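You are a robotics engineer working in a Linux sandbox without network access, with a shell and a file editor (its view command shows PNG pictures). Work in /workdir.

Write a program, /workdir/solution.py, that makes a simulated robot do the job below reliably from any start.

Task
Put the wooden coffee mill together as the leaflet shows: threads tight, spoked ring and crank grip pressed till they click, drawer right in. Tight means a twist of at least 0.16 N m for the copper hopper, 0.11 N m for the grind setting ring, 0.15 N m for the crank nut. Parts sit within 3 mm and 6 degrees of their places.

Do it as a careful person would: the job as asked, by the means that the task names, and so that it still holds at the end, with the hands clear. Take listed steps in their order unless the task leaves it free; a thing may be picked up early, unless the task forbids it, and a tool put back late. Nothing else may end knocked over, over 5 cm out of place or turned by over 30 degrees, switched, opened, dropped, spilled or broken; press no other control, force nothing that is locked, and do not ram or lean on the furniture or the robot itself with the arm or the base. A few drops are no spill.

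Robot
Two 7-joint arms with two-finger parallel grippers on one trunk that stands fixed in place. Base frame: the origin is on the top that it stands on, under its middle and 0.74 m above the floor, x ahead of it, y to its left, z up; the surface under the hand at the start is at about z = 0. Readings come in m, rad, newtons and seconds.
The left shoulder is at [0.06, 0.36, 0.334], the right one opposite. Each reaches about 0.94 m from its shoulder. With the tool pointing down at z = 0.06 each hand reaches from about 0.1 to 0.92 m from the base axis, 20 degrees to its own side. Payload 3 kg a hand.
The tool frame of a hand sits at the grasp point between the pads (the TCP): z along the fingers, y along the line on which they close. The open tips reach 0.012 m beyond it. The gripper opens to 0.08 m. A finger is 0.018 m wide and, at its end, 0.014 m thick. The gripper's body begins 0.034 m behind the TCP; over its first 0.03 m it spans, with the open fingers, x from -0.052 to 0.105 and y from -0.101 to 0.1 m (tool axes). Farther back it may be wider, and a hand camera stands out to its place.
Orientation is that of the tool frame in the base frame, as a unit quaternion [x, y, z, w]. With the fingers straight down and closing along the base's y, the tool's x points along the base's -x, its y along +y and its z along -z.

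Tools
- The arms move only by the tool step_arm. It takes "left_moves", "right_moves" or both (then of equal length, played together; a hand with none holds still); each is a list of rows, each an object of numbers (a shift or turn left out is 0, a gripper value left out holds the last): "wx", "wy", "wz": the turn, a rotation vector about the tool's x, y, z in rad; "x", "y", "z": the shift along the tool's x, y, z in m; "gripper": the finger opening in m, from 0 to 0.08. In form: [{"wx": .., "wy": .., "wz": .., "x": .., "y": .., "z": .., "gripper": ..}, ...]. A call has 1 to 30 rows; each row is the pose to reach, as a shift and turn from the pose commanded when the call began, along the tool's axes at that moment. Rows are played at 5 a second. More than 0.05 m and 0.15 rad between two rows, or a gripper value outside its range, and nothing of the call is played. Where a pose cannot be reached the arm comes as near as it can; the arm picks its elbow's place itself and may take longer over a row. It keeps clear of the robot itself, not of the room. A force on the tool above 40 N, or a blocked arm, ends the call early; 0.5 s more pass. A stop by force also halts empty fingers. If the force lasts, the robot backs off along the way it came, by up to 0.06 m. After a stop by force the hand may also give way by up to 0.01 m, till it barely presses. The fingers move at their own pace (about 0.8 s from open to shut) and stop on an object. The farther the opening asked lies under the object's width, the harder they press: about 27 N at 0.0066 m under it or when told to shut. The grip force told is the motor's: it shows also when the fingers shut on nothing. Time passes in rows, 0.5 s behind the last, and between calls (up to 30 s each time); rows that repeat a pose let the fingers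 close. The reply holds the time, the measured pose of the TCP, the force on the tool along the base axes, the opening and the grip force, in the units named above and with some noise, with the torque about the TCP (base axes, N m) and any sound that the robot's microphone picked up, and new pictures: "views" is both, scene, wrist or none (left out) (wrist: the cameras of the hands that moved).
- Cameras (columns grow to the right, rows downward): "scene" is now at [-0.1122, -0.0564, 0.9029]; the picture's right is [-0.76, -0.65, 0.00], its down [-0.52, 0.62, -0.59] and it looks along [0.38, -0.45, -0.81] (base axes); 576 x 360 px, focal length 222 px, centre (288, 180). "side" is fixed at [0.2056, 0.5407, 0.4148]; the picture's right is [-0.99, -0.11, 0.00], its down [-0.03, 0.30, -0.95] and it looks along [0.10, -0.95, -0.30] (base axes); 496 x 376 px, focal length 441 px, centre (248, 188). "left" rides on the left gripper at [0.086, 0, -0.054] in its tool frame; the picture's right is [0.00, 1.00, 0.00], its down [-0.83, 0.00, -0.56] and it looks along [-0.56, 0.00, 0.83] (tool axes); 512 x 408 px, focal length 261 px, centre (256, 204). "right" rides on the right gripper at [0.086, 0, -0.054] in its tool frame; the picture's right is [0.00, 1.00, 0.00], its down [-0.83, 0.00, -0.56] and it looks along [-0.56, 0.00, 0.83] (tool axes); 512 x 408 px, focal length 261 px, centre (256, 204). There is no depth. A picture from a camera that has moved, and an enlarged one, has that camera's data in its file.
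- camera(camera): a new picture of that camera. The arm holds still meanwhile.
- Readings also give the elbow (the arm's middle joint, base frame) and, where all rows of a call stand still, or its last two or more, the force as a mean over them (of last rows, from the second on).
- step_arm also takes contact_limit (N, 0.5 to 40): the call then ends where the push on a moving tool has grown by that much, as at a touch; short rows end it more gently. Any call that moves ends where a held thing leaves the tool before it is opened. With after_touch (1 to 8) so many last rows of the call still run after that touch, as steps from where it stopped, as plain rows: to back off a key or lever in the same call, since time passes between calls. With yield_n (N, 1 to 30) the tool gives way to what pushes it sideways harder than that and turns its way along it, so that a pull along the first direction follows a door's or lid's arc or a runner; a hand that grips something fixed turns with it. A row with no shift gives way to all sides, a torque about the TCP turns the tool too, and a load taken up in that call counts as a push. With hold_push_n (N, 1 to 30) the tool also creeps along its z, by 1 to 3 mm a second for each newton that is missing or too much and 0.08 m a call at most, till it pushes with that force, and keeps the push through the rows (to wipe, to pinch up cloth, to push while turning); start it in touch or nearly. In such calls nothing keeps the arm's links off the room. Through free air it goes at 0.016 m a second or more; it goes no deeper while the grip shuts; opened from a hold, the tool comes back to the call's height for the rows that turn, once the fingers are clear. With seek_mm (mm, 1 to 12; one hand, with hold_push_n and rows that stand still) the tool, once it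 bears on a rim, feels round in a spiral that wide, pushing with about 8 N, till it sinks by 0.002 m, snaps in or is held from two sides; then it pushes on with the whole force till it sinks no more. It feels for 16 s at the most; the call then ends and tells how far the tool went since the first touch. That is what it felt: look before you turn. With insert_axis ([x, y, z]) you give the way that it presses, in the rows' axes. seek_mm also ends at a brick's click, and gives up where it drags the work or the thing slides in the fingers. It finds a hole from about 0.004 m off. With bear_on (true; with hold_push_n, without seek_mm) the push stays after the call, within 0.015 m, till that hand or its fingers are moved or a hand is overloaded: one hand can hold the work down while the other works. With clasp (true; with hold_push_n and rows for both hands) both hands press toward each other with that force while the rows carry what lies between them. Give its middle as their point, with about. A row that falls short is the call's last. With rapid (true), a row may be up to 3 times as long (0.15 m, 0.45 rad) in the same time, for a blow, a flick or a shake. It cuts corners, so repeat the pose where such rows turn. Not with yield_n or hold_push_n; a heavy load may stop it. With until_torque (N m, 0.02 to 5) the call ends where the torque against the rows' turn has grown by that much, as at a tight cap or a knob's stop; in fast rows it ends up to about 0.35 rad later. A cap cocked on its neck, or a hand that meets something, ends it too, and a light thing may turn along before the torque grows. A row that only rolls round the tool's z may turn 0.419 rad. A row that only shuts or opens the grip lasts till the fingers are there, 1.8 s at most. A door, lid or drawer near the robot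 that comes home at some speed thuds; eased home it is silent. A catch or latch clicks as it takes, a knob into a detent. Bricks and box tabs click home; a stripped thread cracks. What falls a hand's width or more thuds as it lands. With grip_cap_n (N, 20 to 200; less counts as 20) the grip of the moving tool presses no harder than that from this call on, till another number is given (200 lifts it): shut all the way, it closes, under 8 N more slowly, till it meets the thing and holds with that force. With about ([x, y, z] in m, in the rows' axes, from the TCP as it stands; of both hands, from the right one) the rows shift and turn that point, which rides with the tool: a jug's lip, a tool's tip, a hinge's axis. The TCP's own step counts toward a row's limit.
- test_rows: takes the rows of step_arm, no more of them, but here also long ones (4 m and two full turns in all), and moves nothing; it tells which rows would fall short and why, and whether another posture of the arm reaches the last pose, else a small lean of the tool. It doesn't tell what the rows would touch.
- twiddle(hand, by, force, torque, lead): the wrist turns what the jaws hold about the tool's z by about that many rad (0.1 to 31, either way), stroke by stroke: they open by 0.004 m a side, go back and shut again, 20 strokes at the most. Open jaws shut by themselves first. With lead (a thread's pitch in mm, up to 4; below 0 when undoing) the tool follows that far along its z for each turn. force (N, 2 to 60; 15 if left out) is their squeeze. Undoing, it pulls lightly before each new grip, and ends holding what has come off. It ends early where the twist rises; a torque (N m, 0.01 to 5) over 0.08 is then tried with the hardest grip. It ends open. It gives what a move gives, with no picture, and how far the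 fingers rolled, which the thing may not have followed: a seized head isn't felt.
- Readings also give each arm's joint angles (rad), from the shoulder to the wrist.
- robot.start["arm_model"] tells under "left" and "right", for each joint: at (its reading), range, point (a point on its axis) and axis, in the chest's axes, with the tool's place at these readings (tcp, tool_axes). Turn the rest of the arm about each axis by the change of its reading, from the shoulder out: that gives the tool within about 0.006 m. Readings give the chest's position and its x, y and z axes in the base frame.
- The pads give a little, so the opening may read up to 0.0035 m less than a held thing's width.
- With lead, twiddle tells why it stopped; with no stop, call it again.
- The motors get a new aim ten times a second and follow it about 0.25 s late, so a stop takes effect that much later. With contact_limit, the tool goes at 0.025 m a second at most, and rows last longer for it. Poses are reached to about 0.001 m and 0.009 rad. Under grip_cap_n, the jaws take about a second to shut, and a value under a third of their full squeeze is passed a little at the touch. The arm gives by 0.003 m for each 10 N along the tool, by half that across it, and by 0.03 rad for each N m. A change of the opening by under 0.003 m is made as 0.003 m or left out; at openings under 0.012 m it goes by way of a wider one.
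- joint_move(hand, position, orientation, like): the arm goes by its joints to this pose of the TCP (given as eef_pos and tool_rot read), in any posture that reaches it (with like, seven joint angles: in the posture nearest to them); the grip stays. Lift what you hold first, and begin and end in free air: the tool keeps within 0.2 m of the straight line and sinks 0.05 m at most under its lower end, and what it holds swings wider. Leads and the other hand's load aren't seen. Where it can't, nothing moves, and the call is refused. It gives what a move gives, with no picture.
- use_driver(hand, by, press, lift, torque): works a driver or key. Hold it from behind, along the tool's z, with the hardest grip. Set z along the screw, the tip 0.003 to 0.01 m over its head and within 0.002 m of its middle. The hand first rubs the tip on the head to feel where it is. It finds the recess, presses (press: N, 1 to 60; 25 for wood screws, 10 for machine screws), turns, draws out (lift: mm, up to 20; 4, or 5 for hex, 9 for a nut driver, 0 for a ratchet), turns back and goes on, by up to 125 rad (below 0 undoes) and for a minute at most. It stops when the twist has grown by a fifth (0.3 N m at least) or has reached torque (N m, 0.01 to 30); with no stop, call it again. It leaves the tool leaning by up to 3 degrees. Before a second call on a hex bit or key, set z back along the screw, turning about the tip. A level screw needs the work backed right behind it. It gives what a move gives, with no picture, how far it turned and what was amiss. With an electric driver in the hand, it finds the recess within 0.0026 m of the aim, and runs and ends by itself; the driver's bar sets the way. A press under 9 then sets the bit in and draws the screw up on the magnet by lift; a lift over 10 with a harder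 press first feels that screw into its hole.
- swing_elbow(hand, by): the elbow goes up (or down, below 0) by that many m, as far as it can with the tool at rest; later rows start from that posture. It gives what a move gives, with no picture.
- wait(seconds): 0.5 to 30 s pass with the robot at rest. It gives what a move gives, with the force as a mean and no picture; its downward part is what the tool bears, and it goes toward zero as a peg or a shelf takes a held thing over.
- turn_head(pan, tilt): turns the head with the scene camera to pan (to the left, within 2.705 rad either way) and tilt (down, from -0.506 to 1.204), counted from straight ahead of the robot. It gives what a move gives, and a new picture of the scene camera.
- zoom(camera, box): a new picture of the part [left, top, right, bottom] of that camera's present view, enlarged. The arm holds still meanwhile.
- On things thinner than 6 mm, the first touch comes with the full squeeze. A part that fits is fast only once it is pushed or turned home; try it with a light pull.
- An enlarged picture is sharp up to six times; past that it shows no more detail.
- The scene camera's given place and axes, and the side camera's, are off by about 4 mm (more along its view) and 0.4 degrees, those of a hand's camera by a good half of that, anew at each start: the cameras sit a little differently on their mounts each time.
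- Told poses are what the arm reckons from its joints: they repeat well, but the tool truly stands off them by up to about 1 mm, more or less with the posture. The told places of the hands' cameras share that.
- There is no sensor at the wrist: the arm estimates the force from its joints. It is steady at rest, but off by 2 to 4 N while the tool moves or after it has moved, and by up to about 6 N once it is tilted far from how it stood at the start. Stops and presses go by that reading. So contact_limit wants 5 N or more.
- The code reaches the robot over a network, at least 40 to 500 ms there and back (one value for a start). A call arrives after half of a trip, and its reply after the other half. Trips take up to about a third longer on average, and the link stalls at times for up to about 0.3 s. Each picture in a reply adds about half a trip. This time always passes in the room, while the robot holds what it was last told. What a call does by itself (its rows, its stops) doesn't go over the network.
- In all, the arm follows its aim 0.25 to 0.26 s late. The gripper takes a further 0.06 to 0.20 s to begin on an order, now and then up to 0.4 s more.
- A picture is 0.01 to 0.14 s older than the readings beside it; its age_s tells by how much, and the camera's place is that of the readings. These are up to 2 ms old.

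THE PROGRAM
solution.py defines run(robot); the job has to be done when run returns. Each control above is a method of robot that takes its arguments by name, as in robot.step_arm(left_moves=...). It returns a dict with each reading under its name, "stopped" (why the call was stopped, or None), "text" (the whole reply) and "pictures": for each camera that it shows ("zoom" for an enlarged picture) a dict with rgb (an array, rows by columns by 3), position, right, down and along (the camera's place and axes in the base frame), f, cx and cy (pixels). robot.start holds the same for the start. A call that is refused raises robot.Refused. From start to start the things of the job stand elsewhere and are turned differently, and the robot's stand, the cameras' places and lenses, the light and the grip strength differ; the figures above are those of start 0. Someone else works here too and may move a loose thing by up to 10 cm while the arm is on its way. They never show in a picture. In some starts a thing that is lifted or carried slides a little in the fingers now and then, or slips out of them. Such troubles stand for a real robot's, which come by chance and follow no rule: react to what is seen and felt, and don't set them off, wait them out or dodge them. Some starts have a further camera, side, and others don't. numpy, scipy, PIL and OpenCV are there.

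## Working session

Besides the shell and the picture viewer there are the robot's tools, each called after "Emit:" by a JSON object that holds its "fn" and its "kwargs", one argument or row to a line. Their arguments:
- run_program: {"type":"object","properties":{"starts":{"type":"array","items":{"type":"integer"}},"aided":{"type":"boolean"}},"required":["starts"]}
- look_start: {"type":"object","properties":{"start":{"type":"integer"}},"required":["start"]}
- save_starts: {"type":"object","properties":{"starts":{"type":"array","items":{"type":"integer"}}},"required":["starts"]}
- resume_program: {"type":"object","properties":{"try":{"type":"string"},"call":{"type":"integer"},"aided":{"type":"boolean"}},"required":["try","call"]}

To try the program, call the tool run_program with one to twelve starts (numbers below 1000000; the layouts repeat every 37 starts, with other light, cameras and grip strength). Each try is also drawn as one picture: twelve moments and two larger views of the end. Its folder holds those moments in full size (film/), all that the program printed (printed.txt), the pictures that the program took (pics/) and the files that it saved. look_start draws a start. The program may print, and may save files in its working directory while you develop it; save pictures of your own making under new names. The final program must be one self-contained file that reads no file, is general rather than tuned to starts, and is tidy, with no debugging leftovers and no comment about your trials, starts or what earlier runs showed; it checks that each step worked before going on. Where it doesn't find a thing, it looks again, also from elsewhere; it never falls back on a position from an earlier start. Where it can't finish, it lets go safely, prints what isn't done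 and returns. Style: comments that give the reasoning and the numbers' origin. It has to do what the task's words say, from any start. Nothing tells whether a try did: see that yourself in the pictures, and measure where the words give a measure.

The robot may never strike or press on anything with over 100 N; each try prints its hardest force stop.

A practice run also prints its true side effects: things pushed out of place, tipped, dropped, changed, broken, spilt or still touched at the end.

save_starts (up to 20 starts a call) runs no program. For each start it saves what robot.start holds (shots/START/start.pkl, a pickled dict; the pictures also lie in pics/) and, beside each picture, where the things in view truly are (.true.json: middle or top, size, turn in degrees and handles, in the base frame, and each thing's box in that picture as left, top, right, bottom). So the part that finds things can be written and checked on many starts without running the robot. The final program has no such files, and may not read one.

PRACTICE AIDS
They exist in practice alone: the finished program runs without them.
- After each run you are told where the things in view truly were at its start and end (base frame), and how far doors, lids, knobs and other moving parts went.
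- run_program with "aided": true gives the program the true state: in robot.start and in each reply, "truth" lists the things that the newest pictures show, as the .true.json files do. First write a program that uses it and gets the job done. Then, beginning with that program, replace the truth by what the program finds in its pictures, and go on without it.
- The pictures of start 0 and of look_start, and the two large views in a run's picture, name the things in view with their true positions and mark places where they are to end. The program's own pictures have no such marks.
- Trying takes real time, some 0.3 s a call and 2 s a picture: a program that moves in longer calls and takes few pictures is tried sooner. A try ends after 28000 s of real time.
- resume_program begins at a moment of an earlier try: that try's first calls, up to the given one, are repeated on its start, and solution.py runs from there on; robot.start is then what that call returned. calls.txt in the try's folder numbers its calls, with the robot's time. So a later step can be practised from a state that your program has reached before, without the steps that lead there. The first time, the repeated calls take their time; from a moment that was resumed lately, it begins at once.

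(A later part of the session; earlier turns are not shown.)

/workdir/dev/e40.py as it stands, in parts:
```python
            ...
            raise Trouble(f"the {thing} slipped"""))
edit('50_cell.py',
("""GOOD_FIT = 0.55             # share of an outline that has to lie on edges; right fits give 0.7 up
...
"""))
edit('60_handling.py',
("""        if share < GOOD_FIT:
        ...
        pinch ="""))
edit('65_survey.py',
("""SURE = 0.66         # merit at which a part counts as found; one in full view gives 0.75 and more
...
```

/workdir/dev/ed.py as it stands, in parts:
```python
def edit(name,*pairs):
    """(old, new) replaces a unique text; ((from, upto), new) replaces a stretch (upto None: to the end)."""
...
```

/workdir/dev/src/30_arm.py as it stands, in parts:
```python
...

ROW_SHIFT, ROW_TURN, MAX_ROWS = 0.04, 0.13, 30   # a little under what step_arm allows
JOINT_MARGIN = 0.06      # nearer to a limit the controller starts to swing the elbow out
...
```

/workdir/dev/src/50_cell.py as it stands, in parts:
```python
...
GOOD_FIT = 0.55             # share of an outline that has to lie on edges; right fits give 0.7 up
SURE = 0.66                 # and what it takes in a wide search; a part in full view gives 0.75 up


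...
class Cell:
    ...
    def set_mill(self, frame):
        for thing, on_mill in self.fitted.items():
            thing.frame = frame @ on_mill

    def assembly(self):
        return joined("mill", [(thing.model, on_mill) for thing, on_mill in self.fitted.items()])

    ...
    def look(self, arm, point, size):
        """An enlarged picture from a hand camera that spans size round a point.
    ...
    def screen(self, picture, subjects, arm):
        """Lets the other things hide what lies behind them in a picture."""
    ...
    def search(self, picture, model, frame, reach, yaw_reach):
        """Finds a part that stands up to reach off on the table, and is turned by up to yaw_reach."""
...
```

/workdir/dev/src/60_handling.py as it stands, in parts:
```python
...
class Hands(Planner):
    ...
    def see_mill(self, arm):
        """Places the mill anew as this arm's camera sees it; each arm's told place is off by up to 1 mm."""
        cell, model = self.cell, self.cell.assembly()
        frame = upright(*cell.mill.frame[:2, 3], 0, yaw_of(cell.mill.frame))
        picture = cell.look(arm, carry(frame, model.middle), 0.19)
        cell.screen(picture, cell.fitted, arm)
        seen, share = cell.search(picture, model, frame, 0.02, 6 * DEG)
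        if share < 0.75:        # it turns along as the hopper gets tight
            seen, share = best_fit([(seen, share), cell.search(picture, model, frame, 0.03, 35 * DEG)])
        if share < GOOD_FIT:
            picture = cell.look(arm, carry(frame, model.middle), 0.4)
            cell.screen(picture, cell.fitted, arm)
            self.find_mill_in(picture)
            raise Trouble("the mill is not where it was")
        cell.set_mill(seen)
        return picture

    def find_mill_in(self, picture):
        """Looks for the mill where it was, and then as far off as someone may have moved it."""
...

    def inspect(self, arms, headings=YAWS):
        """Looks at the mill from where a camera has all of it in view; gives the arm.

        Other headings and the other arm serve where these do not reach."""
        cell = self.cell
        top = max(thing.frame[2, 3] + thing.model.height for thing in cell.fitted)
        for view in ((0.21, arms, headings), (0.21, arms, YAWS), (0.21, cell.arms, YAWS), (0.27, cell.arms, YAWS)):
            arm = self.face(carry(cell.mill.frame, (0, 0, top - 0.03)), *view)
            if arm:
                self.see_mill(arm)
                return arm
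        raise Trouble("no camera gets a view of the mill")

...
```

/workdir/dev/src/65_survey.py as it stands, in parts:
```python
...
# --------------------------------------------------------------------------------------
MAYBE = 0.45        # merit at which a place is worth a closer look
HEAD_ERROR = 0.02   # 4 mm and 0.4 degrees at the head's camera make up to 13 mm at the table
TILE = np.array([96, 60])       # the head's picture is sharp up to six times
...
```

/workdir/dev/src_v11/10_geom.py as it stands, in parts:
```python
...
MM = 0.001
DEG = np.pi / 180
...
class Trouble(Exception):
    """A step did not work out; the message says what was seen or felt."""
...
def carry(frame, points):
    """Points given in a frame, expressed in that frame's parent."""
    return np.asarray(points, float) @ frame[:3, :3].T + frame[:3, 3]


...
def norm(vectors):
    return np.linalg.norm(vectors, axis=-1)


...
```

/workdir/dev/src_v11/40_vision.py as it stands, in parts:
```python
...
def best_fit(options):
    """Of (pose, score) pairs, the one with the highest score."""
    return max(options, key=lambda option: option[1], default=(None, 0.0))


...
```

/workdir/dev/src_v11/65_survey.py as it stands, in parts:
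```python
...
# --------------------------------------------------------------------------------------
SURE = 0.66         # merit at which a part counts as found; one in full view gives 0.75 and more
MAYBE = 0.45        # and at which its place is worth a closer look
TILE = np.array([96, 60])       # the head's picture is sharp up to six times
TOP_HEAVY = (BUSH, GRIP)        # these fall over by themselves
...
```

```bash
cd /workdir; cat > dev/e41.py <<'EOF'
import sys; sys.path.insert(0,'dev')
from ed import edit
edit('50_cell.py',
("""SURE = 0.66                 # and what it takes in a wide search; a part in full view gives 0.75 up
""","""CLEAR_FIT = 0.75            # wrong fits of the mill, whose edges repeat, give up to 0.65
"""))
edit('60_handling.py',
(("""        if share < 0.75:        # it turns along""","""    def inspect("""),
'''        if share < CLEAR_FIT:       # it turns along as the hopper gets tight
            seen, share = best_fit([(seen, share), cell.search(picture, model, frame, 0.03, 35 * DEG)])
        if share < CLEAR_FIT:
            wide = cell.look(arm, carry(frame, model.middle), 0.4)
            cell.screen(wide, cell.fitted, arm)
            elsewhere, better = self.search_mill(wide)
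            if better > CLEAR_FIT and norm((elsewhere - seen)[:3, 3]) > 5 * MM:
                cell.set_mill(elsewhere)
                raise Trouble("the mill has been moved")
        if share < GOOD_FIT:
            raise Trouble("the mill is not where it was")
        cell.set_mill(seen)
        return picture

    def search_mill(self, picture):
        """The best (pose, share) for the mill, as far off as someone may have moved it."""
        cell = self.cell
        return best_fit(cell.search(picture, cell.assembly(), cell.mill.frame, reach, yaw_reach)
                        for reach, yaw_reach in ((0.015, 4 * DEG), (0.11, 40 * DEG)))

'''))
edit('65_survey.py',
("""MAYBE = 0.45        # merit at which a place is worth a closer look
""","""SURE = 0.66         # merit at which a part counts as found; one in full view gives 0.75 and more
MAYBE = 0.45        # and at which its place is worth a closer look
"""),
("""        self.find_mill_in(picture)
""","""        frame, share = self.search_mill(picture)
        if share > SURE:
            cell.set_mill(frame)
"""))
EOF
python3 dev/e41.py; sh dev/build.sh; python3 dev/lint.py | head -5; diff -r dev/src_v11 dev/src
```

```text
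unused arg edges eye
unused arg edges eye
unused arg hits eye
long []
2821 lines
diff -r dev/src_v11/30_arm.py dev/src/30_arm.py
235c235,238
<             thing.lose(self.tool[:3, 3])
---
>             if thing is self.cell.mill:
>                 self.cell.set_mill(self.tool @ self.in_hand)
>             elif thing not in self.cell.fitted:
>                 thing.lose(self.tool[:3, 3])
diff -r dev/src_v11/50_cell.py dev/src/50_cell.py
15a16
> CLEAR_FIT = 0.75            # wrong fits of the mill, whose edges repeat, give up to 0.65
diff -r dev/src_v11/60_handling.py dev/src/60_handling.py
107c107
<         if share < 0.75:        # it turns along as the hopper gets tight
---
>         if share < CLEAR_FIT:       # it turns along as the hopper gets tight
108a109,115
>         if share < CLEAR_FIT:
>             wide = cell.look(arm, carry(frame, model.middle), 0.4)
>             cell.screen(wide, cell.fitted, arm)
>             elsewhere, better = self.search_mill(wide)
>             if better > CLEAR_FIT and norm((elsewhere - seen)[:3, 3]) > 5 * MM:
>                 cell.set_mill(elsewhere)
>                 raise Trouble("the mill has been moved")
113a121,126
>     def search_mill(self, picture):
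>         """The best (pose, share) for the mill, as far off as someone may have moved it."""
>         cell = self.cell
>         return best_fit(cell.search(picture, cell.assembly(), cell.mill.frame, reach, yaw_reach)
>                         for reach, yaw_reach in ((0.015, 4 * DEG), (0.11, 40 * DEG)))
> 
152c165,168
<         self.locate(thing, arm)
---
>         if thing is self.cell.mill:
>             self.see_mill(arm)
>         else:
>             self.locate(thing, arm)
diff -r dev/src_v11/65_survey.py dev/src/65_survey.py
8a9
> HEAD_ERROR = 0.02   # 4 mm and 0.4 degrees at the head's camera make up to 13 mm at the table
273c274,277
<         scan = self.search_in(self.overview())
---
>         picture = self.overview()
>         if cell.mill.frame is not None:     # from a try that was broken off
>             cell.mill.lose(cell.mill.middle, False)
>         scan = self.search_in(picture)
277c281
<             # The head's camera is off by up to a centimetre at the table; a hand's tells by how much.
---
>             # A hand's camera tells how far off the head's is.
279a284,285
>             if norm((cell.mill.frame - by_head)[:2, 3]) > HEAD_ERROR:
>                 raise Trouble("the mill has been moved")
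291,295c297,299
<         for reach, yaw_reach in ((0.015, 4 * DEG), (0.11, 40 * DEG)):
<             frame, share = cell.search(picture, cell.assembly(), cell.mill.frame, reach, yaw_reach)
<             if share > SURE:
<                 cell.set_mill(frame)
<                 break
---
>         frame, share = self.search_mill(picture)
>         if share > SURE:
>             cell.set_mill(frame)
diff -r dev/src_v11/70_job.py dev/src/70_job.py
121c121,122
<         arm.line(self.drawer_ways(inverse(arm.in_hand))[0][1], 0.015)
---
>         if self.feel(arm, self.drawer_ways(inverse(arm.in_hand))[0][1]) > 3 * MM:
>             raise Trouble("the drawer met something in front of the mill")
141a143,144
>         if drawer not in cell.fitted:
>             self.start_drawer(drawer)
155c158,165
<         if self.see_gap(drawer, self.see_front(cell.arms), (0, -1, 0), 0.045) > SEATED:
---
>         arm = self.see_front(cell.arms)
>         try:
>             gap = self.see_gap(drawer, arm, (0, -1, 0), 0.045)
>         except Trouble:     # it has missed the opening
>             del cell.fitted[drawer]
>             drawer.lose(drawer.middle, False)
>             raise
>         if gap > SEATED:
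```

```bash
cd /workdir; cp -r dev/src dev/src_v12; python3 -c "import ast;ast.parse(open('solution.py').read())"
```

```text
(no output)
```

Emit:
{"fn": "run_program", "kwargs": {
  "starts": [84,86,87,88,89,90,91,92,93,94,95,96]
}}

```text
start 84: the program ran to its end; ended at 1679 s after 663 calls; force stops 0; side effects: none; picture: runs/052_start84/film.png
truly, at the start (base frame, m): wooden coffee mill middle [0.41, -0.17, 0.04], turned -90.0 degrees; grounds drawer middle [0.244, -0.393, 0.022], turned 127.0 degrees; ring burr middle [0.274, -0.271, 0.01], turned 23.0 degrees; burr shaft middle [0.444, -0.319, 0.066], turned -90.0 degrees; bronze bush middle [0.321, -0.213, 0.012], turned -176.0 degrees; crank spacer middle [0.361, 0.018, 0.004], turned 99.0 degrees; mill crank middle [0.264, 0.022, 0.012], turned -160.0 degrees; copper hopper middle [0.433, -0.034, 0.028], turned -100.0 degrees; spoked bearing ring middle [0.391, 0.086, 0.01], turned 57.0 degrees; grind setting ring middle [0.276, -0.105, 0.01], turned -38.0 degrees; crank nut middle [0.188, -0.182, 0.009], turned 127.0 degrees; crank grip middle [0.252, 0.102, 0.014], turned 129.0 degrees; shaft holder middle [0.444, -0.354, 0.014], turned -90.0 degrees; leaflet middle [0.599, -0.178, 0.133], turned -87.0 degrees; mesh filter middle [0.44, 0.2, 0.032], turned -90.0 degrees
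truly, at the end (base frame, m): wooden coffee mill middle [0.411, -0.17, 0.04], turned -95.0 degrees; grounds drawer middle [0.389, -0.168, 0.032], turned -95.0 degrees; ring burr middle [0.411, -0.17, 0.08], turned 129.0 degrees; burr shaft middle [0.411, -0.171, 0.121], turned 166.0 degrees; bronze bush middle [0.41, -0.171, 0.136], turned 85.0 degrees; crank spacer middle [0.41, -0.17, 0.156], turned -122.0 degrees; mill crank middle [0.408, -0.207, 0.173], turned -94.0 degrees; copper hopper middle [0.411, -0.17, 0.097], turned 141.0 degrees; spoked bearing ring middle [0.411, -0.17, 0.13], turned 161.0 degrees; grind setting ring middle [0.411, -0.17, 0.142], turned 9.0 degrees; crank nut middle [0.41, -0.171, 0.18], turned 74.0 degrees; crank grip middle [0.405, -0.243, 0.19], turned 81.0 degrees
Trouble: the fingers did not close on the ring burr. Trying again.
Trouble: the ring burr slipped out of the fingers. Trying again.
Trouble: the copper hopper slipped out of the fingers. Trying again.
The coffee mill is put together.

start 86: the program ran to its end; ended at 1259 s after 510 calls; force stops 0; side effects: none; picture: runs/052_start86/film.png
truly, at the start (base frame, m): wooden coffee mill middle [0.428, -0.217, 0.04], turned -93.0 degrees; grounds drawer middle [0.243, -0.405, 0.022], turned 60.0 degrees; ring burr middle [0.277, -0.066, 0.01], turned -98.0 degrees; burr shaft middle [0.446, -0.35, 0.066], turned -99.0 degrees; bronze bush middle [0.312, -0.518, 0.012], turned 164.0 degrees; crank spacer middle [0.265, -0.236, 0.004], turned 102.0 degrees; mill crank middle [0.198, -0.279, 0.012], turned 140.0 degrees; copper hopper middle [0.45, -0.08, 0.028], turned -108.0 degrees; spoked bearing ring middle [0.46, 0.031, 0.01],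 turned -108.0 degrees; grind setting ring middle [0.248, -0.15, 0.01], turned -88.0 degrees; crank nut middle [0.349, -0.008, 0.009], turned -1.0 degrees; crank grip middle [0.145, 0.013, 0.014], turned 42.0 degrees; leaflet middle [0.623, -0.213, 0.133], turned -91.0 degrees; shaft holder middle [0.441, -0.384, 0.014], turned -99.0 degrees; mesh filter middle [0.44, 0.15, 0.032], turned -90.0 degrees; teal dripper middle [0.31, 0.139, 0.033], turned -90.0 degrees
truly, at the end (base frame, m): wooden coffee mill middle [0.431, -0.217, 0.04], turned -99.0 degrees; grounds drawer middle [0.41, -0.213, 0.032], turned -99.0 degrees; ring burr middle [0.431, -0.216, 0.08], turned 3.0 degrees; burr shaft middle [0.431, -0.217, 0.121], turned 160.0 degrees; bronze bush middle [0.431, -0.217, 0.136], turned 126.0 degrees; crank spacer middle [0.431, -0.217, 0.156], turned 53.0 degrees; mill crank middle [0.425, -0.253, 0.172], turned -100.0 degrees; copper hopper middle [0.431, -0.217, 0.097], turned 161.0 degrees; spoked bearing ring middle [0.431, -0.217, 0.13], turned 16.0 degrees; grind setting ring middle [0.431, -0.217, 0.142], turned 156.0 degrees; crank nut middle [0.431, -0.217, 0.18], turned 34.0 degrees; crank grip middle [0.419, -0.288, 0.189], turned 42.0 degrees
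Trouble: the fingers did not close on the grind setting ring. Trying again.
The coffee mill is put together.

start 87: the program ran to its end; ended at 1630 s after 734 calls; force stops 0; side effects: none; picture: runs/052_start87/film.png
truly, at the start (base frame, m): wooden coffee mill middle [0.427, -0.416, 0.04], turned -87.0 degrees; grounds drawer middle [0.096, -0.571, 0.022], turned 110.0 degrees; ring burr middle [0.226, -0.571, 0.01], turned 165.0 degrees; burr shaft middle [0.461, -0.542, 0.066], turned -118.0 degrees; bronze bush middle [0.207, -0.479, 0.012], turned 120.0 degrees; crank spacer middle [0.299, -0.505, 0.004], turned -154.0 degrees; mill crank middle [0.305, -0.301, 0.012], turned 69.0 degrees; copper hopper middle [0.216, -0.325, 0.028], turned 118.0 degrees; spoked bearing ring middle [0.41, -0.169, 0.01], turned -174.0 degrees; grind setting ring middle [0.409, -0.295, 0.01], turned -147.0 degrees; crank nut middle [0.13, -0.445, 0.009], turned 68.0 degrees; crank grip middle [0.214, -0.174, 0.014], turned 85.0 degrees; mesh filter middle [0.44, -0.05, 0.032], turned -90.0 degrees; leaflet middle [0.624, 0.135, 0.133], turned -90.0 degrees; walnut post middle [0.475, 0.13, 0.074], turned -90.0 degrees; teal dripper middle [0.31, -0.061, 0.033], turned -90.0 degrees
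truly, at the end (base frame, m): wooden coffee mill middle [0.43, -0.415, 0.04], turned -68.0 degrees; grounds drawer middle [0.41, -0.422, 0.032], turned -68.0 degrees; ring burr middle [0.43, -0.415, 0.08], turned 77.0 degrees; burr shaft middle [0.43, -0.415, 0.121], turned -75.0 degrees; bronze bush middle [0.43, -0.415, 0.136], turned 15.0 degrees; crank spacer middle [0.43, -0.415, 0.156], turned 140.0 degrees; mill crank middle [0.444, -0.448, 0.173], turned -67.0 degrees; copper hopper middle [0.43, -0.415, 0.097], turned 40.0 degrees; spoked bearing ring middle [0.43, -0.415, 0.13], turned -142.0 degrees; grind setting ring middle [0.43, -0.415, 0.142], turned 110.0 degrees; crank nut middle [0.43, -0.415, 0.18], turned -150.0 degrees; crank grip middle [0.458, -0.481, 0.189], turned -82.0 degrees
Trouble: the fingers did not close on the crank spacer. Trying again.
Trouble: the crank does not go down to its place. Trying again.
The coffee mill is put together.

start 88: the program ran to its end; ended at 1291 s after 479 calls; force stops 0; side effects: none; picture: runs/052_start88/film.png
truly, at the start (base frame, m): wooden coffee mill middle [0.425, -0.133, 0.04], turned -84.0 degrees; grounds drawer middle [0.242, -0.34, 0.022], turned -17.0 degrees; ring burr middle [0.448, 0.048, 0.01], turned 46.0 degrees; burr shaft middle [0.402, -0.293, 0.066], turned -112.0 degrees; bronze bush middle [0.481, -0.399, 0.012], turned -121.0 degrees; crank spacer middle [0.307, -0.181, 0.004], turned 6.0 degrees; mill crank middle [0.194, -0.05, 0.012], turned 21.0 degrees; copper hopper middle [0.195, -0.213, 0.028], turned -62.0 degrees; spoked bearing ring middle [0.336, 0.126, 0.01], turned 35.0 degrees; grind setting ring middle [0.314, 0.004, 0.01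], turned 37.0 degrees; crank nut middle [0.172, 0.05, 0.009], turned 141.0 degrees; crank grip middle [0.24, 0.059, 0.014], turned -9.0 degrees; shaft holder middle [0.389, -0.325, 0.014], turned -112.0 degrees; mesh filter middle [0.44, 0.25, 0.032], turned -90.0 degrees; leaflet middle [0.613, -0.178, 0.133], turned -92.0 degrees; leaflet middle [0.624, 0.435, 0.133], turned -90.0 degrees
truly, at the end (base frame, m): wooden coffee mill middle [0.435, -0.082, 0.04], turned -93.0 degrees; grounds drawer middle [0.414, -0.081, 0.032], turned -93.0 degrees; ring burr middle [0.436, -0.082, 0.08], turned 34.0 degrees; burr shaft middle [0.435, -0.082, 0.121], turned -100.0 degrees; bronze bush middle [0.435, -0.082, 0.136], turned 140.0 degrees; crank spacer middle [0.435, -0.082, 0.156], turned -167.0 degrees; mill crank middle [0.434, -0.119, 0.172], turned -93.0 degrees; copper hopper middle [0.435, -0.082, 0.097], turned 13.0 degrees; spoked bearing ring middle [0.435, -0.082, 0.13], turned -42.0 degrees; grind setting ring middle [0.435, -0.082, 0.142], turned -41.0 degrees; crank nut middle [0.435, -0.083, 0.18], turned -104.0 degrees; crank grip middle [0.432, -0.155, 0.189], turned 157.0 degrees
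Trouble: the mill has been moved. Trying again.
The coffee mill is put together.

start 89: the program ran to its end; ended at 1318 s after 573 calls; force stops 0; side effects: none; picture: runs/052_start89/film.png
truly, at the start (base frame, m): wooden coffee mill middle [0.429, -0.128, 0.04], turned -84.0 degrees; grounds drawer middle [0.287, -0.425, 0.022], turned 135.0 degrees; ring burr middle [0.231, -0.202, 0.01], turned 156.0 degrees; burr shaft middle [0.431, -0.262, 0.066], turned -87.0 degrees; bronze bush middle [0.216, -0.113, 0.012], turned -54.0 degrees; crank spacer middle [0.37, -0.291, 0.004], turned 111.0 degrees; mill crank middle [0.239, 0.008, 0.012], turned 27.0 degrees; copper hopper middle [0.303, -0.101, 0.028], turned 63.0 degrees; spoked bearing ring middle [0.46, 0.097, 0.01], turned 29.0 degrees; grind setting ring middle [0.355, 0.051, 0.01], turned 9.0 degrees; crank nut middle [0.243, 0.079, 0.009], turned -120.0 degrees; crank grip middle [0.212, 0.132, 0.014], turned -30.0 degrees; shaft holder middle [0.432, -0.297, 0.014], turned -87.0 degrees; leaflet middle [0.624, -0.12, 0.133], turned -90.0 degrees; leaflet middle [0.624, 0.435, 0.133], turned -90.0 degrees; mesh filter middle [0.44, 0.25, 0.032], turned -90.0 degrees
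truly, at the end (base frame, m): wooden coffee mill middle [0.429, -0.128, 0.04], turned -90.0 degrees; grounds drawer middle [0.408, -0.128, 0.032], turned -90.0 degrees; ring burr middle [0.429, -0.128, 0.08], turned 146.0 degrees; burr shaft middle [0.429, -0.128, 0.121], turned -9.0 degrees; bronze bush middle [0.429, -0.128, 0.136], turned -168.0 degrees; crank spacer middle [0.429, -0.128, 0.156], turned 141.0 degrees; mill crank middle [0.429, -0.165, 0.172], turned -90.0 degrees; copper hopper middle [0.429, -0.128, 0.097], turned 25.0 degrees; spoked bearing ring middle [0.429, -0.128, 0.13], turned -4.0 degrees; grind setting ring middle [0.429, -0.128, 0.142], turned -84.0 degrees; crank nut middle [0.429, -0.129, 0.181], turned -172.0 degrees; crank grip middle [0.429, -0.201, 0.189], turned 15.0 degrees
Trouble: the crank's pin is not where it was. Trying again.
The coffee mill is put together.

start 90: the program ran to its end; ended at 1363 s after 555 calls; force stops 0; side effects: none; picture: runs/052_start90/film.png
truly, at the start (base frame, m): wooden coffee mill middle [0.436, -0.118, 0.04], turned -93.0 degrees; grounds drawer middle [0.295, -0.351, 0.022], turned 116.0 degrees; ring burr middle [0.261, -0.201, 0.01], turned -17.0 degrees; burr shaft middle [0.474, -0.247, 0.066], turned -107.0 degrees; bronze bush middle [0.497, -0.314, 0.009], turned -107.0 degrees; crank spacer middle [0.492, 0.077, 0.004], turned -108.0 degrees; mill crank middle [0.193, -0.102, 0.012], turned 96.0 degrees; copper hopper middle [0.459, 0.007, 0.028], turned -159.0 degrees; spoked bearing ring middle [0.363, 0.007, 0.01], turned 101.0 degrees; grind setting ring middle [0.261, -0.129, 0.01], turned 65.0 degrees; crank nut middle [0.344, -0.235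, 0.009], turned -125.0 degrees; crank grip middle [0.279, 0.164, 0.014], turned 73.0 degrees; leaflet middle [0.624, -0.12, 0.133], turned -90.0 degrees; shaft holder middle [0.464, -0.281, 0.014], turned -107.0 degrees; mesh filter middle [0.44, 0.25, 0.032], turned -90.0 degrees; teal dripper middle [0.31, 0.239, 0.033], turned -90.0 degrees
truly, at the end (base frame, m): wooden coffee mill middle [0.437, -0.119, 0.04], turned -100.0 degrees; grounds drawer middle [0.416, -0.115, 0.032], turned -100.0 degrees; ring burr middle [0.437, -0.119, 0.08], turned -35.0 degrees; burr shaft middle [0.438, -0.119, 0.121], turned -107.0 degrees; bronze bush middle [0.437, -0.119, 0.136], turned -111.0 degrees; crank spacer middle [0.437, -0.119, 0.156], turned 168.0 degrees; mill crank middle [0.431, -0.155, 0.172], turned -99.0 degrees; copper hopper middle [0.437, -0.119, 0.097], turned -170.0 degrees; spoked bearing ring middle [0.437, -0.119, 0.13], turned 160.0 degrees; grind setting ring middle [0.437, -0.119, 0.142], turned 99.0 degrees; crank nut middle [0.437, -0.119, 0.181], turned 107.0 degrees; crank grip middle [0.425, -0.19, 0.189], turned -118.0 degrees
Trouble: the crank grip slipped out of the fingers. Trying again.
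The coffee mill is put together.

start 91: the program ran to its end; ended at 1427 s after 522 calls; force stops 0; side effects: none; picture: runs/052_start91/film.png
truly, at the start (base frame, m): wooden coffee mill middle [0.391, -0.212, 0.04], turned -92.0 degrees; grounds drawer middle [0.183, -0.496, 0.022], turned -125.0 degrees; ring burr middle [0.166, -0.202, 0.01], turned -149.0 degrees; burr shaft middle [0.421, -0.346, 0.066], turned -103.0 degrees; bronze bush middle [0.5, -0.38, 0.012], turned 97.0 degrees; crank spacer middle [0.584, 0.03, 0.004], turned -84.0 degrees; mill crank middle [0.162, -0.114, 0.012], turned 39.0 degrees; copper hopper middle [0.236, -0.017, 0.028], turned 91.0 degrees; spoked bearing ring middle [0.41, 0.049, 0.01], turned -68.0 degrees; grind setting ring middle [0.405, -0.095, 0.01], turned -104.0 degrees; crank nut middle [0.185, 0.06, 0.009], turned 162.0 degrees; crank grip middle [0.259, -0.135, 0.014], turned -43.0 degrees; leaflet middle [0.627, -0.239, 0.133], turned -90.0 degrees; shaft holder middle [0.413, -0.38, 0.014], turned -103.0 degrees; mesh filter middle [0.44, 0.15, 0.032], turned -90.0 degrees
truly, at the end (base frame, m): wooden coffee mill middle [0.391, -0.212, 0.04], turned -93.0 degrees; grounds drawer middle [0.37, -0.211, 0.032], turned -93.0 degrees; ring burr middle [0.392, -0.212, 0.08], turned 39.0 degrees; burr shaft middle [0.391, -0.212, 0.121], turned -12.0 degrees; bronze bush middle [0.391, -0.212, 0.137], turned -18.0 degrees; crank spacer middle [0.391, -0.212, 0.157], turned 86.0 degrees; mill crank middle [0.39, -0.248, 0.172], turned -93.0 degrees; copper hopper middle [0.391, -0.212, 0.097], turned -177.0 degrees; spoked bearing ring middle [0.391, -0.212, 0.13], turned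 139.0 degrees; grind setting ring middle [0.391, -0.212, 0.142], turned 142.0 degrees; crank nut middle [0.391, -0.212, 0.181], turned 112.0 degrees; crank grip middle [0.388, -0.284, 0.189], turned 163.0 degrees
The coffee mill is put together.

start 92: the program ran to its end; ended at 1349 s after 513 calls; force stops 0; side effects: none; picture: runs/052_start92/film.png
truly, at the start (base frame, m): wooden coffee mill middle [0.443, -0.216, 0.04], turned -88.0 degrees; grounds drawer middle [0.261, -0.419, 0.022], turned -108.0 degrees; ring burr middle [0.256, -0.288, 0.01], turned 171.0 degrees; burr shaft middle [0.451, -0.351, 0.066], turned -74.0 degrees; bronze bush middle [0.367, -0.331, 0.012], turned 167.0 degrees; crank spacer middle [0.248, -0.01, 0.004], turned 35.0 degrees; mill crank middle [0.24, -0.121, 0.012], turned -132.0 degrees; copper hopper middle [0.081, -0.146, 0.028], turned -57.0 degrees; spoked bearing ring middle [0.449, 0.02, 0.01], turned 43.0 degrees; grind setting ring middle [0.37, -0.082, 0.01], turned -99.0 degrees; crank nut middle [0.322, -0.159, 0.009], turned 44.0 degrees; crank grip middle [0.362, -0.01, 0.014], turned 111.0 degrees; mesh filter middle [0.44, 0.15, 0.032], turned -90.0 degrees; leaflet middle [0.624, -0.22, 0.133], turned -90.0 degrees; shaft holder middle [0.461, -0.384, 0.014], turned -74.0 degrees; teal dripper middle [0.31, 0.139, 0.033], turned -90.0 degrees
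truly, at the end (base frame, m): wooden coffee mill middle [0.443, -0.215, 0.04], turned -91.0 degrees; grounds drawer middle [0.422, -0.215, 0.032], turned -91.0 degrees; ring burr middle [0.443, -0.215, 0.08], turned 180.0 degrees; burr shaft middle [0.443, -0.215, 0.121], turned -102.0 degrees; bronze bush middle [0.443, -0.215, 0.136], turned 176.0 degrees; crank spacer middle [0.443, -0.215, 0.156], turned 65.0 degrees; mill crank middle [0.442, -0.251, 0.173], turned -92.0 degrees; copper hopper middle [0.443, -0.215, 0.097], turned 99.0 degrees; spoked bearing ring middle [0.443, -0.215, 0.13], turned 113.0 degrees; grind setting ring middle [0.443, -0.215, 0.142], turned 150.0 degrees; crank nut middle [0.443, -0.215, 0.18], turned 77.0 degrees; crank grip middle [0.44, -0.287, 0.189], turned 86.0 degrees
Trouble: the drawer slipped out of the fingers. Trying again.
The coffee mill is put together.

start 93: the program ran to its end; ended at 1430 s after 523 calls; force stops 1, the hardest at 40 N; side effects: none; picture: runs/052_start93/film.png
truly, at the start (base frame, m): wooden coffee mill middle [0.4, -0.125, 0.04], turned -90.0 degrees; grounds drawer middle [0.231, -0.241, 0.022], turned -81.0 degrees; ring burr middle [0.213, -0.128, 0.01], turned -110.0 degrees; burr shaft middle [0.469, -0.273, 0.066], turned -88.0 degrees; bronze bush middle [0.514, -0.381, 0.012], turned 107.0 degrees; crank spacer middle [0.504, -0.177, 0.004], turned 96.0 degrees; mill crank middle [0.144, -0.103, 0.012], turned -78.0 degrees; copper hopper middle [0.303, 0.1, 0.028], turned 143.0 degrees; spoked bearing ring middle [0.468, 0.141, 0.01], turned 149.0 degrees; grind setting ring middle [0.282, -0.114, 0.01], turned -78.0 degrees; crank nut middle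 [0.458, -0.002, 0.009], turned -65.0 degrees; crank grip middle [0.206, 0.114, 0.014], turned 135.0 degrees; leaflet middle [0.624, -0.12, 0.133], turned -90.0 degrees; shaft holder middle [0.471, -0.307, 0.014], turned -88.0 degrees; mesh filter middle [0.44, 0.25, 0.032], turned -90.0 degrees
truly, at the end (base frame, m): wooden coffee mill middle [0.373, -0.126, 0.04], turned -104.0 degrees; grounds drawer middle [0.352, -0.121, 0.032], turned -104.0 degrees; ring burr middle [0.373, -0.126, 0.08], turned 96.0 degrees; burr shaft middle [0.373, -0.127, 0.121], turned -113.0 degrees; bronze bush middle [0.373, -0.127, 0.136], turned -16.0 degrees; crank spacer middle [0.373, -0.127, 0.156], turned -54.0 degrees; mill crank middle [0.363, -0.162, 0.172], turned -105.0 degrees; copper hopper middle [0.373, -0.126, 0.097], turned -33.0 degrees; spoked bearing ring middle [0.373, -0.126, 0.13], turned 47.0 degrees; grind setting ring middle [0.373, -0.126, 0.142], turned 111.0 degrees; crank nut middle [0.373, -0.127, 0.18], turned -151.0 degrees; crank grip middle [0.354, -0.197, 0.189], turned 61.0 degrees
The coffee mill is put together.

start 94: the program ran to its end; ended at 1456 s after 600 calls; force stops 0; side effects: none; picture: runs/052_start94/film.png
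truly, at the start (base frame, m): wooden coffee mill middle [0.403, -0.216, 0.04], turned -5.0 degrees; grounds drawer middle [0.229, -0.491, 0.022], turned -15.0 degrees; ring burr middle [0.079, -0.143, 0.01], turned 104.0 degrees; burr shaft middle [0.368, -0.364, 0.066], turned -98.0 degrees; bronze bush middle [0.479, -0.479, 0.012], turned 177.0 degrees; crank spacer middle [0.412, -0.052, 0.004], turned 179.0 degrees; mill crank middle [0.234, -0.08, 0.012], turned -26.0 degrees; copper hopper middle [0.24, -0.201, 0.028], turned -40.0 degrees; spoked bearing ring middle [0.484, 0.051, 0.01], turned 128.0 degrees; grind setting ring middle [0.354, -0.087, 0.01], turned -109.0 degrees; crank nut middle [0.408, 0.02, 0.009], turned -129.0 degrees; crank grip middle [0.248, -0.012, 0.014], turned -81.0 degrees; leaflet middle [0.624, -0.22, 0.133], turned -90.0 degrees; mesh filter middle [0.44, 0.15, 0.032], turned -90.0 degrees; shaft holder middle [0.363, -0.399, 0.014], turned -98.0 degrees; teal dripper middle [0.31, 0.139, 0.033], turned -90.0 degrees
truly, at the end (base frame, m): wooden coffee mill middle [0.403, -0.217, 0.04], turned -86.0 degrees; grounds drawer middle [0.382, -0.218, 0.032], turned -86.0 degrees; ring burr middle [0.403, -0.217, 0.08], turned -3.0 degrees; burr shaft middle [0.403, -0.217, 0.121], turned -96.0 degrees; bronze bush middle [0.403, -0.217, 0.136], turned 77.0 degrees; crank spacer middle [0.403, -0.217, 0.156], turned 51.0 degrees; mill crank middle [0.405, -0.253, 0.172], turned -87.0 degrees; copper hopper middle [0.403, -0.217, 0.097], turned -73.0 degrees; spoked bearing ring middle [0.403, -0.217, 0.13], turned -126.0 degrees; grind setting ring middle [0.403, -0.217, 0.142], turned 150.0 degrees; crank nut middle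 [0.403, -0.218, 0.18], turned 118.0 degrees; crank grip middle [0.407, -0.289, 0.189], turned 60.0 degrees
Trouble: the spoked ring slipped out of the fingers. Trying again.
The coffee mill is put together.

start 95: the program ran to its end; ended at 1301 s after 534 calls; force stops 0; side effects: none; picture: runs/052_start95/film.png
truly, at the start (base frame, m): wooden coffee mill middle [0.391, -0.104, 0.04], turned -88.0 degrees; grounds drawer middle [0.22, -0.406, 0.022], turned 131.0 degrees; ring burr middle [0.316, -0.246, 0.01], turned 23.0 degrees; burr shaft middle [0.464, -0.286, 0.066], turned -93.0 degrees; bronze bush middle [0.209, -0.095, 0.012], turned 47.0 degrees; crank spacer middle [0.42, -0.219, 0.004], turned -179.0 degrees; mill crank middle [0.203, 0.037, 0.012], turned -33.0 degrees; copper hopper middle [0.432, 0.009, 0.028], turned -88.0 degrees; spoked bearing ring middle [0.447, 0.141, 0.01], turned -65.0 degrees; grind setting ring middle [0.328, 0.038, 0.01], turned -80.0 degrees; crank nut middle [0.494, 0.052, 0.009], turned 176.0 degrees; crank grip middle [0.218, 0.162, 0.014], turned -6.0 degrees; shaft holder middle [0.463, -0.32, 0.014], turned -93.0 degrees; leaflet middle [0.624, -0.12, 0.133], turned -90.0 degrees; mesh filter middle [0.44, 0.25, 0.032], turned -90.0 degrees; teal dripper middle [0.31, 0.239, 0.033], turned -90.0 degrees
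truly, at the end (base frame, m): wooden coffee mill middle [0.392, -0.104, 0.04], turned -92.0 degrees; grounds drawer middle [0.371, -0.103, 0.032], turned -92.0 degrees; ring burr middle [0.392, -0.104, 0.08], turned -129.0 degrees; burr shaft middle [0.392, -0.104, 0.121], turned -102.0 degrees; bronze bush middle [0.392, -0.104, 0.136], turned -51.0 degrees; crank spacer middle [0.392, -0.104, 0.156], turned -32.0 degrees; mill crank middle [0.391, -0.14, 0.173], turned -92.0 degrees; copper hopper middle [0.392, -0.104, 0.097], turned -112.0 degrees; spoked bearing ring middle [0.392, -0.104, 0.13], turned -94.0 degrees; grind setting ring middle [0.392, -0.104, 0.142], turned -178.0 degrees; crank nut middle [0.392, -0.104, 0.18], turned -68.0 degrees; crank grip middle [0.389, -0.176, 0.189], turned -66.0 degrees
Trouble: the fingers did not close on the spoked ring. Trying again.
Trouble: the spoked ring has sprung out of its catch. Trying again.
The coffee mill is put together.

start 96: the program ran to its end; ended at 1228 s after 463 calls; force stops 0; side effects: none; picture: runs/052_start96/film.png
truly, at the start (base frame, m): wooden coffee mill middle [0.433, -0.108, 0.04], turned -176.0 degrees; grounds drawer middle [0.23, -0.233, 0.022], turned 46.0 degrees; ring burr middle [0.344, -0.285, 0.01], turned -87.0 degrees; burr shaft middle [0.463, -0.285, 0.066], turned -101.0 degrees; bronze bush middle [0.274, -0.132, 0.012], turned 144.0 degrees; crank spacer middle [0.333, 0.063, 0.004], turned -87.0 degrees; mill crank middle [0.184, -0.043, 0.012], turned -148.0 degrees; copper hopper middle [0.402, 0.025, 0.028], turned 168.0 degrees; spoked bearing ring middle [0.429, 0.132, 0.01], turned 95.0 degrees; grind setting ring middle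 [0.276, -0.054, 0.01], turned -159.0 degrees; crank nut middle [0.259, 0.142, 0.009], turned 57.0 degrees; crank grip middle [0.243, 0.023, 0.014], turned -124.0 degrees; leaflet middle [0.624, -0.12, 0.133], turned -90.0 degrees; shaft holder middle [0.457, -0.32, 0.014], turned -101.0 degrees; mesh filter middle [0.44, 0.25, 0.032], turned -90.0 degrees
truly, at the end (base frame, m): wooden coffee mill middle [0.432, -0.11, 0.04], turned 179.0 degrees; grounds drawer middle [0.432, -0.089, 0.032], turned 180.0 degrees; ring burr middle [0.432, -0.11, 0.08], turned -168.0 degrees; burr shaft middle [0.432, -0.11, 0.121], turned -7.0 degrees; bronze bush middle [0.432, -0.11, 0.136], turned -55.0 degrees; crank spacer middle [0.432, -0.11, 0.156], turned 91.0 degrees; mill crank middle [0.395, -0.11, 0.172], turned -180.0 degrees; copper hopper middle [0.432, -0.11, 0.097], turned 103.0 degrees; spoked bearing ring middle [0.432, -0.11, 0.13], turned 79.0 degrees; grind setting ring middle [0.432, -0.11, 0.142], turned 5.0 degrees; crank nut middle [0.431, -0.109, 0.181], turned 63.0 degrees; crank grip middle [0.359, -0.11, 0.189], turned -47.0 degrees
The coffee mill is put together.
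```

View /workdir/runs/052_start94/film.png

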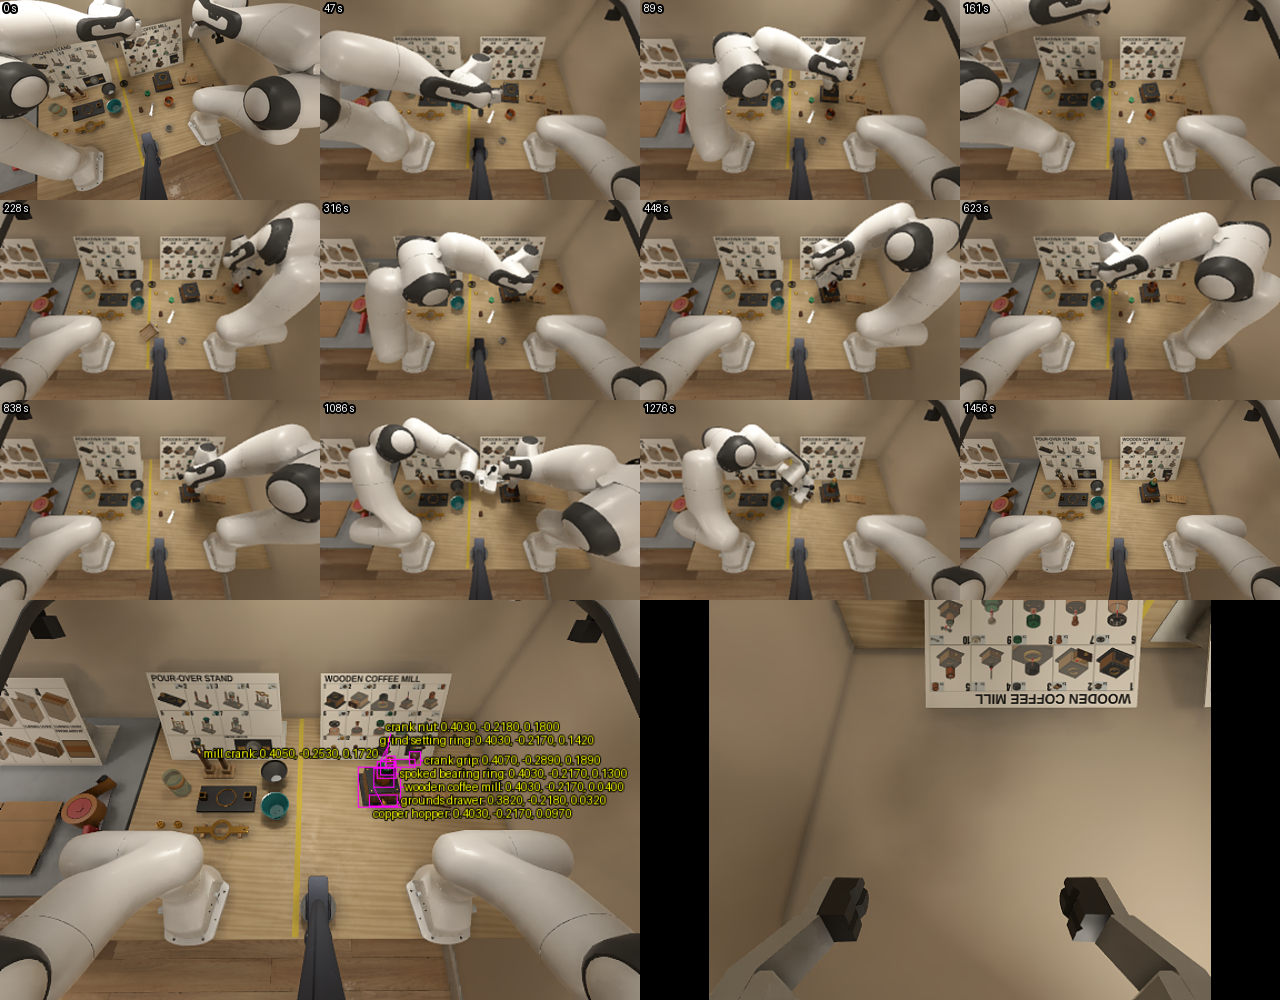

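```bash
cd /workdir; grep -n -i "stop\|force" runs/052_start93/calls.txt | head; tail -3 runs/052_start93/calls.txt
```

```text
516 1420.5 s zoom
517 1424.1 s zoom
518 1429.5 s joint_move
```

```bash
cd /workdir; awk '{printf "%s %s %s; ", $1,$2,$4}' runs/052_start87/calls.txt | tr ';' '\n' | sed -n 400,620p | tr '\n' ';' | sed 's/step_arm/s/g; s/joint_move/J/g'; echo; ls runs/052_start87/pics/*.png | sed 's/.*\///; s/_zoom.png//' | tr '\n' ' '; grep -l "crank does not go down" runs/0*/printed.txt
```

```text
 400 877.8 J; 401 878.9 wait; 402 879.0 zoom; 403 880.3 s; 404 882.9 s; 405 884.2 s; 406 886.0 s; 407 890.9 J; 408 892.5 J; 409 894.0 J; 410 896.3 J; 411 897.9 J; 412 899.0 wait; 413 899.1 zoom; 414 899.6 zoom; 415 901.9 zoom; 416 902.7 s; 417 908.7 s; 418 910.1 s; 419 910.9 s; 420 913.0 s; 421 914.4 s; 422 915.6 s; 423 916.7 wait; 424 916.8 zoom; 425 917.3 zoom; 426 919.5 zoom; 427 920.4 s; 428 926.3 s; 429 928.0 s; 430 928.8 s; 431 930.8 s; 432 932.5 s; 433 933.2 s; 434 935.4 s; 435 937.1 s; 436 938.3 s; 437 939.4 wait; 438 939.5 zoom; 439 939.9 zoom; 440 942.1 zoom; 441 943.0 s; 442 949.0 s; 443 950.6 s; 444 951.4 s; 445 953.5 s; 446 955.2 s; 447 956.0 s; 448 958.0 s; 449 959.7 s; 450 960.5 s; 451 962.5 s; 452 964.1 s; 453 964.9 s; 454 967.0 s; 455 968.4 s; 456 969.6 s; 457 970.7 wait; 458 970.8 zoom; 459 971.3 zoom; 460 973.5 zoom; 461 974.4 s; 462 980.2 s; 463 981.7 s; 464 982.5 s; 465 984.6 s; 466 986.3 s; 467 987.1 s; 468 989.2 s; 469 990.6 s; 470 991.5 s; 471 993.6 s; 472 995.3 s; 473 996.1 s; 474 998.2 s; 475 999.9 s; 476 1001.1 s; 477 1002.2 wait; 478 1002.3 zoom; 479 1002.7 zoom; 480 1005.0 zoom; 481 1005.9 s; 482 1011.2 s; 483 1013.0 s; 484 1013.8 s; 485 1015.8 s; 486 1017.2 s; 487 1018.0 s; 488 1020.0 s; 489 1021.5 s; 490 1022.7 s; 491 1023.8 wait; 492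 1023.9 zoom; 493 1024.4 zoom; 494 1026.7 zoom; 495 1027.6 s; 496 1033.4 s; 497 1034.8 s; 498 1035.6 s; 499 1037.7 s; 500 1039.2 s; 501 1040.0 s; 502 1042.1 s; 503 1043.6 s; 504 1044.8 s; 505 1050.6 J; 506 1052.6 J; 507 1054.1 J; 508 1055.5 J; 509 1057.0 J; 510 1057.8 s; 511 1064.7 s; 512 1065.7 s; 513 1067.5 s; 514 1069.5 J; 515 1072.0 J; 516 1073.8 J; 517 1075.7 J; 518 1077.7 J; 519 1079.8 J; 520 1080.9 wait; 521 1081.0 zoom; 522 1083.1 zoom; 523 1087.6 J; 524 1089.9 J; 525 1091.3 J; 526 1092.5 s; 527 1094.0 J; 528 1095.2 J; 529 1096.3 wait; 530 1096.4 zoom; 531 1098.7 zoom; 532 1100.5 s; 533 1103.2 J; 534 1105.7 J; 535 1106.8 wait; 536 1106.9 zoom; 537 1108.1 s; 538 1110.7 s; 539 1111.7 s; 540 1113.5 s; 541 1120.5 J; 542 1121.8 J; 543 1123.0 J; 544 1126.0 J; 545 1127.1 wait; 546 1127.2 zoom; 547 1127.6 zoom; 548 1130.1 zoom; 549 1131.2 s; 550 1136.9 s; 551 1138.4 s; 552 1139.3 s; 553 1141.4 s; 554 1142.9 s; 555 1144.1 s; 556 1145.2 wait; 557 1145.3 zoom; 558 1145.7 zoom; 559 1148.1 zoom; 560 1149.2 s; 561 1155.1 s; 562 1156.5 s; 563 1157.3 s; 564 1161.9 s; 565 1163.6 s; 566 1164.6 s; 567 1166.0 s; 568 1172.0 J; 569 1173.4 J; 570 1174.5 wait; 571 1174.6 zoom; 572 1175.5 s; 573 1178.2 s; 574 1179.2 s; 575 1181.0 s; 576 1185.6 J; 577 1186.9 J; 578 1189.5 J; 579 1190.6 wait; 580 1190.8 zoom; 581 1192.2 s; 582 1195.5 s; 583 1196.9 s; 584 1197.9 s; 585 1199.0 wait; 586 1199.1 zoom; 587 1200.6 J; 588 1204.3 J; 589 1205.4 wait; 590 1205.5 zoom; 591 1206.4 s; 592 1209.2 s; 593 1210.3 s; 594 1212.1 s; 595 1215.4 J; 596 1216.4 J; 597 1217.5 wait; 598 1217.6 zoom; 599 1218.0 zoom; 600 1220.8 zoom; 601 1221.7 s; 602 1227.2 s; 603 1228.9 s; 604 1230.9 s; 605 1237.9 J; 606 1240.8 J; 607 1242.4 J; 608 1245.6 s; 609 1311.8 twiddle; 610 1374.9 twiddle; 611 1413.1 twiddle; 612 1433.3 twiddle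; 613 1434.2 s; 614 1435.1 s; 615 1436.3 s; 616 1438.8 s; 617 1440.9 s; 618 1445.7 J; 619 1447.8 J; 620 1449.3 J;
000_left.png 000_right.png 000_scene.png 000_side.png 005_scene.png 006 007 008 009 010 011 012 013 014 015 016 017 018 020 021 022 026 027 030 031 036 044 045 056 057 066 074 079 089 093 102 107 116 123 128 133 144 155 170 171 177 189 190 200 208 209 220 229 230 300 301 305 314 315 329 337 338 339 350 351 352 372 381 382 383 404 405 409 418 419 423 432 433 434 444 445 451 464 465 466 475 476 477 490 491 492 510 511 512 531 532 533 545 546 547 578 579 589 590 595 607 608 609 618 619 620 633 642 648 652 661 662 663 693 694 697 698 705 713 719 723 731 738 747 754 755 756 766 774 775 779 789 790 runs/028_start25/printed.txt
runs/034_start3/printed.txt
runs/037_start22/printed.txt
runs/037_start24/printed.txt
runs/042_start7/printed.txt
runs/044_start9/printed.txt
runs/051_start85/printed.txt
runs/052_start87/printed.txt
```

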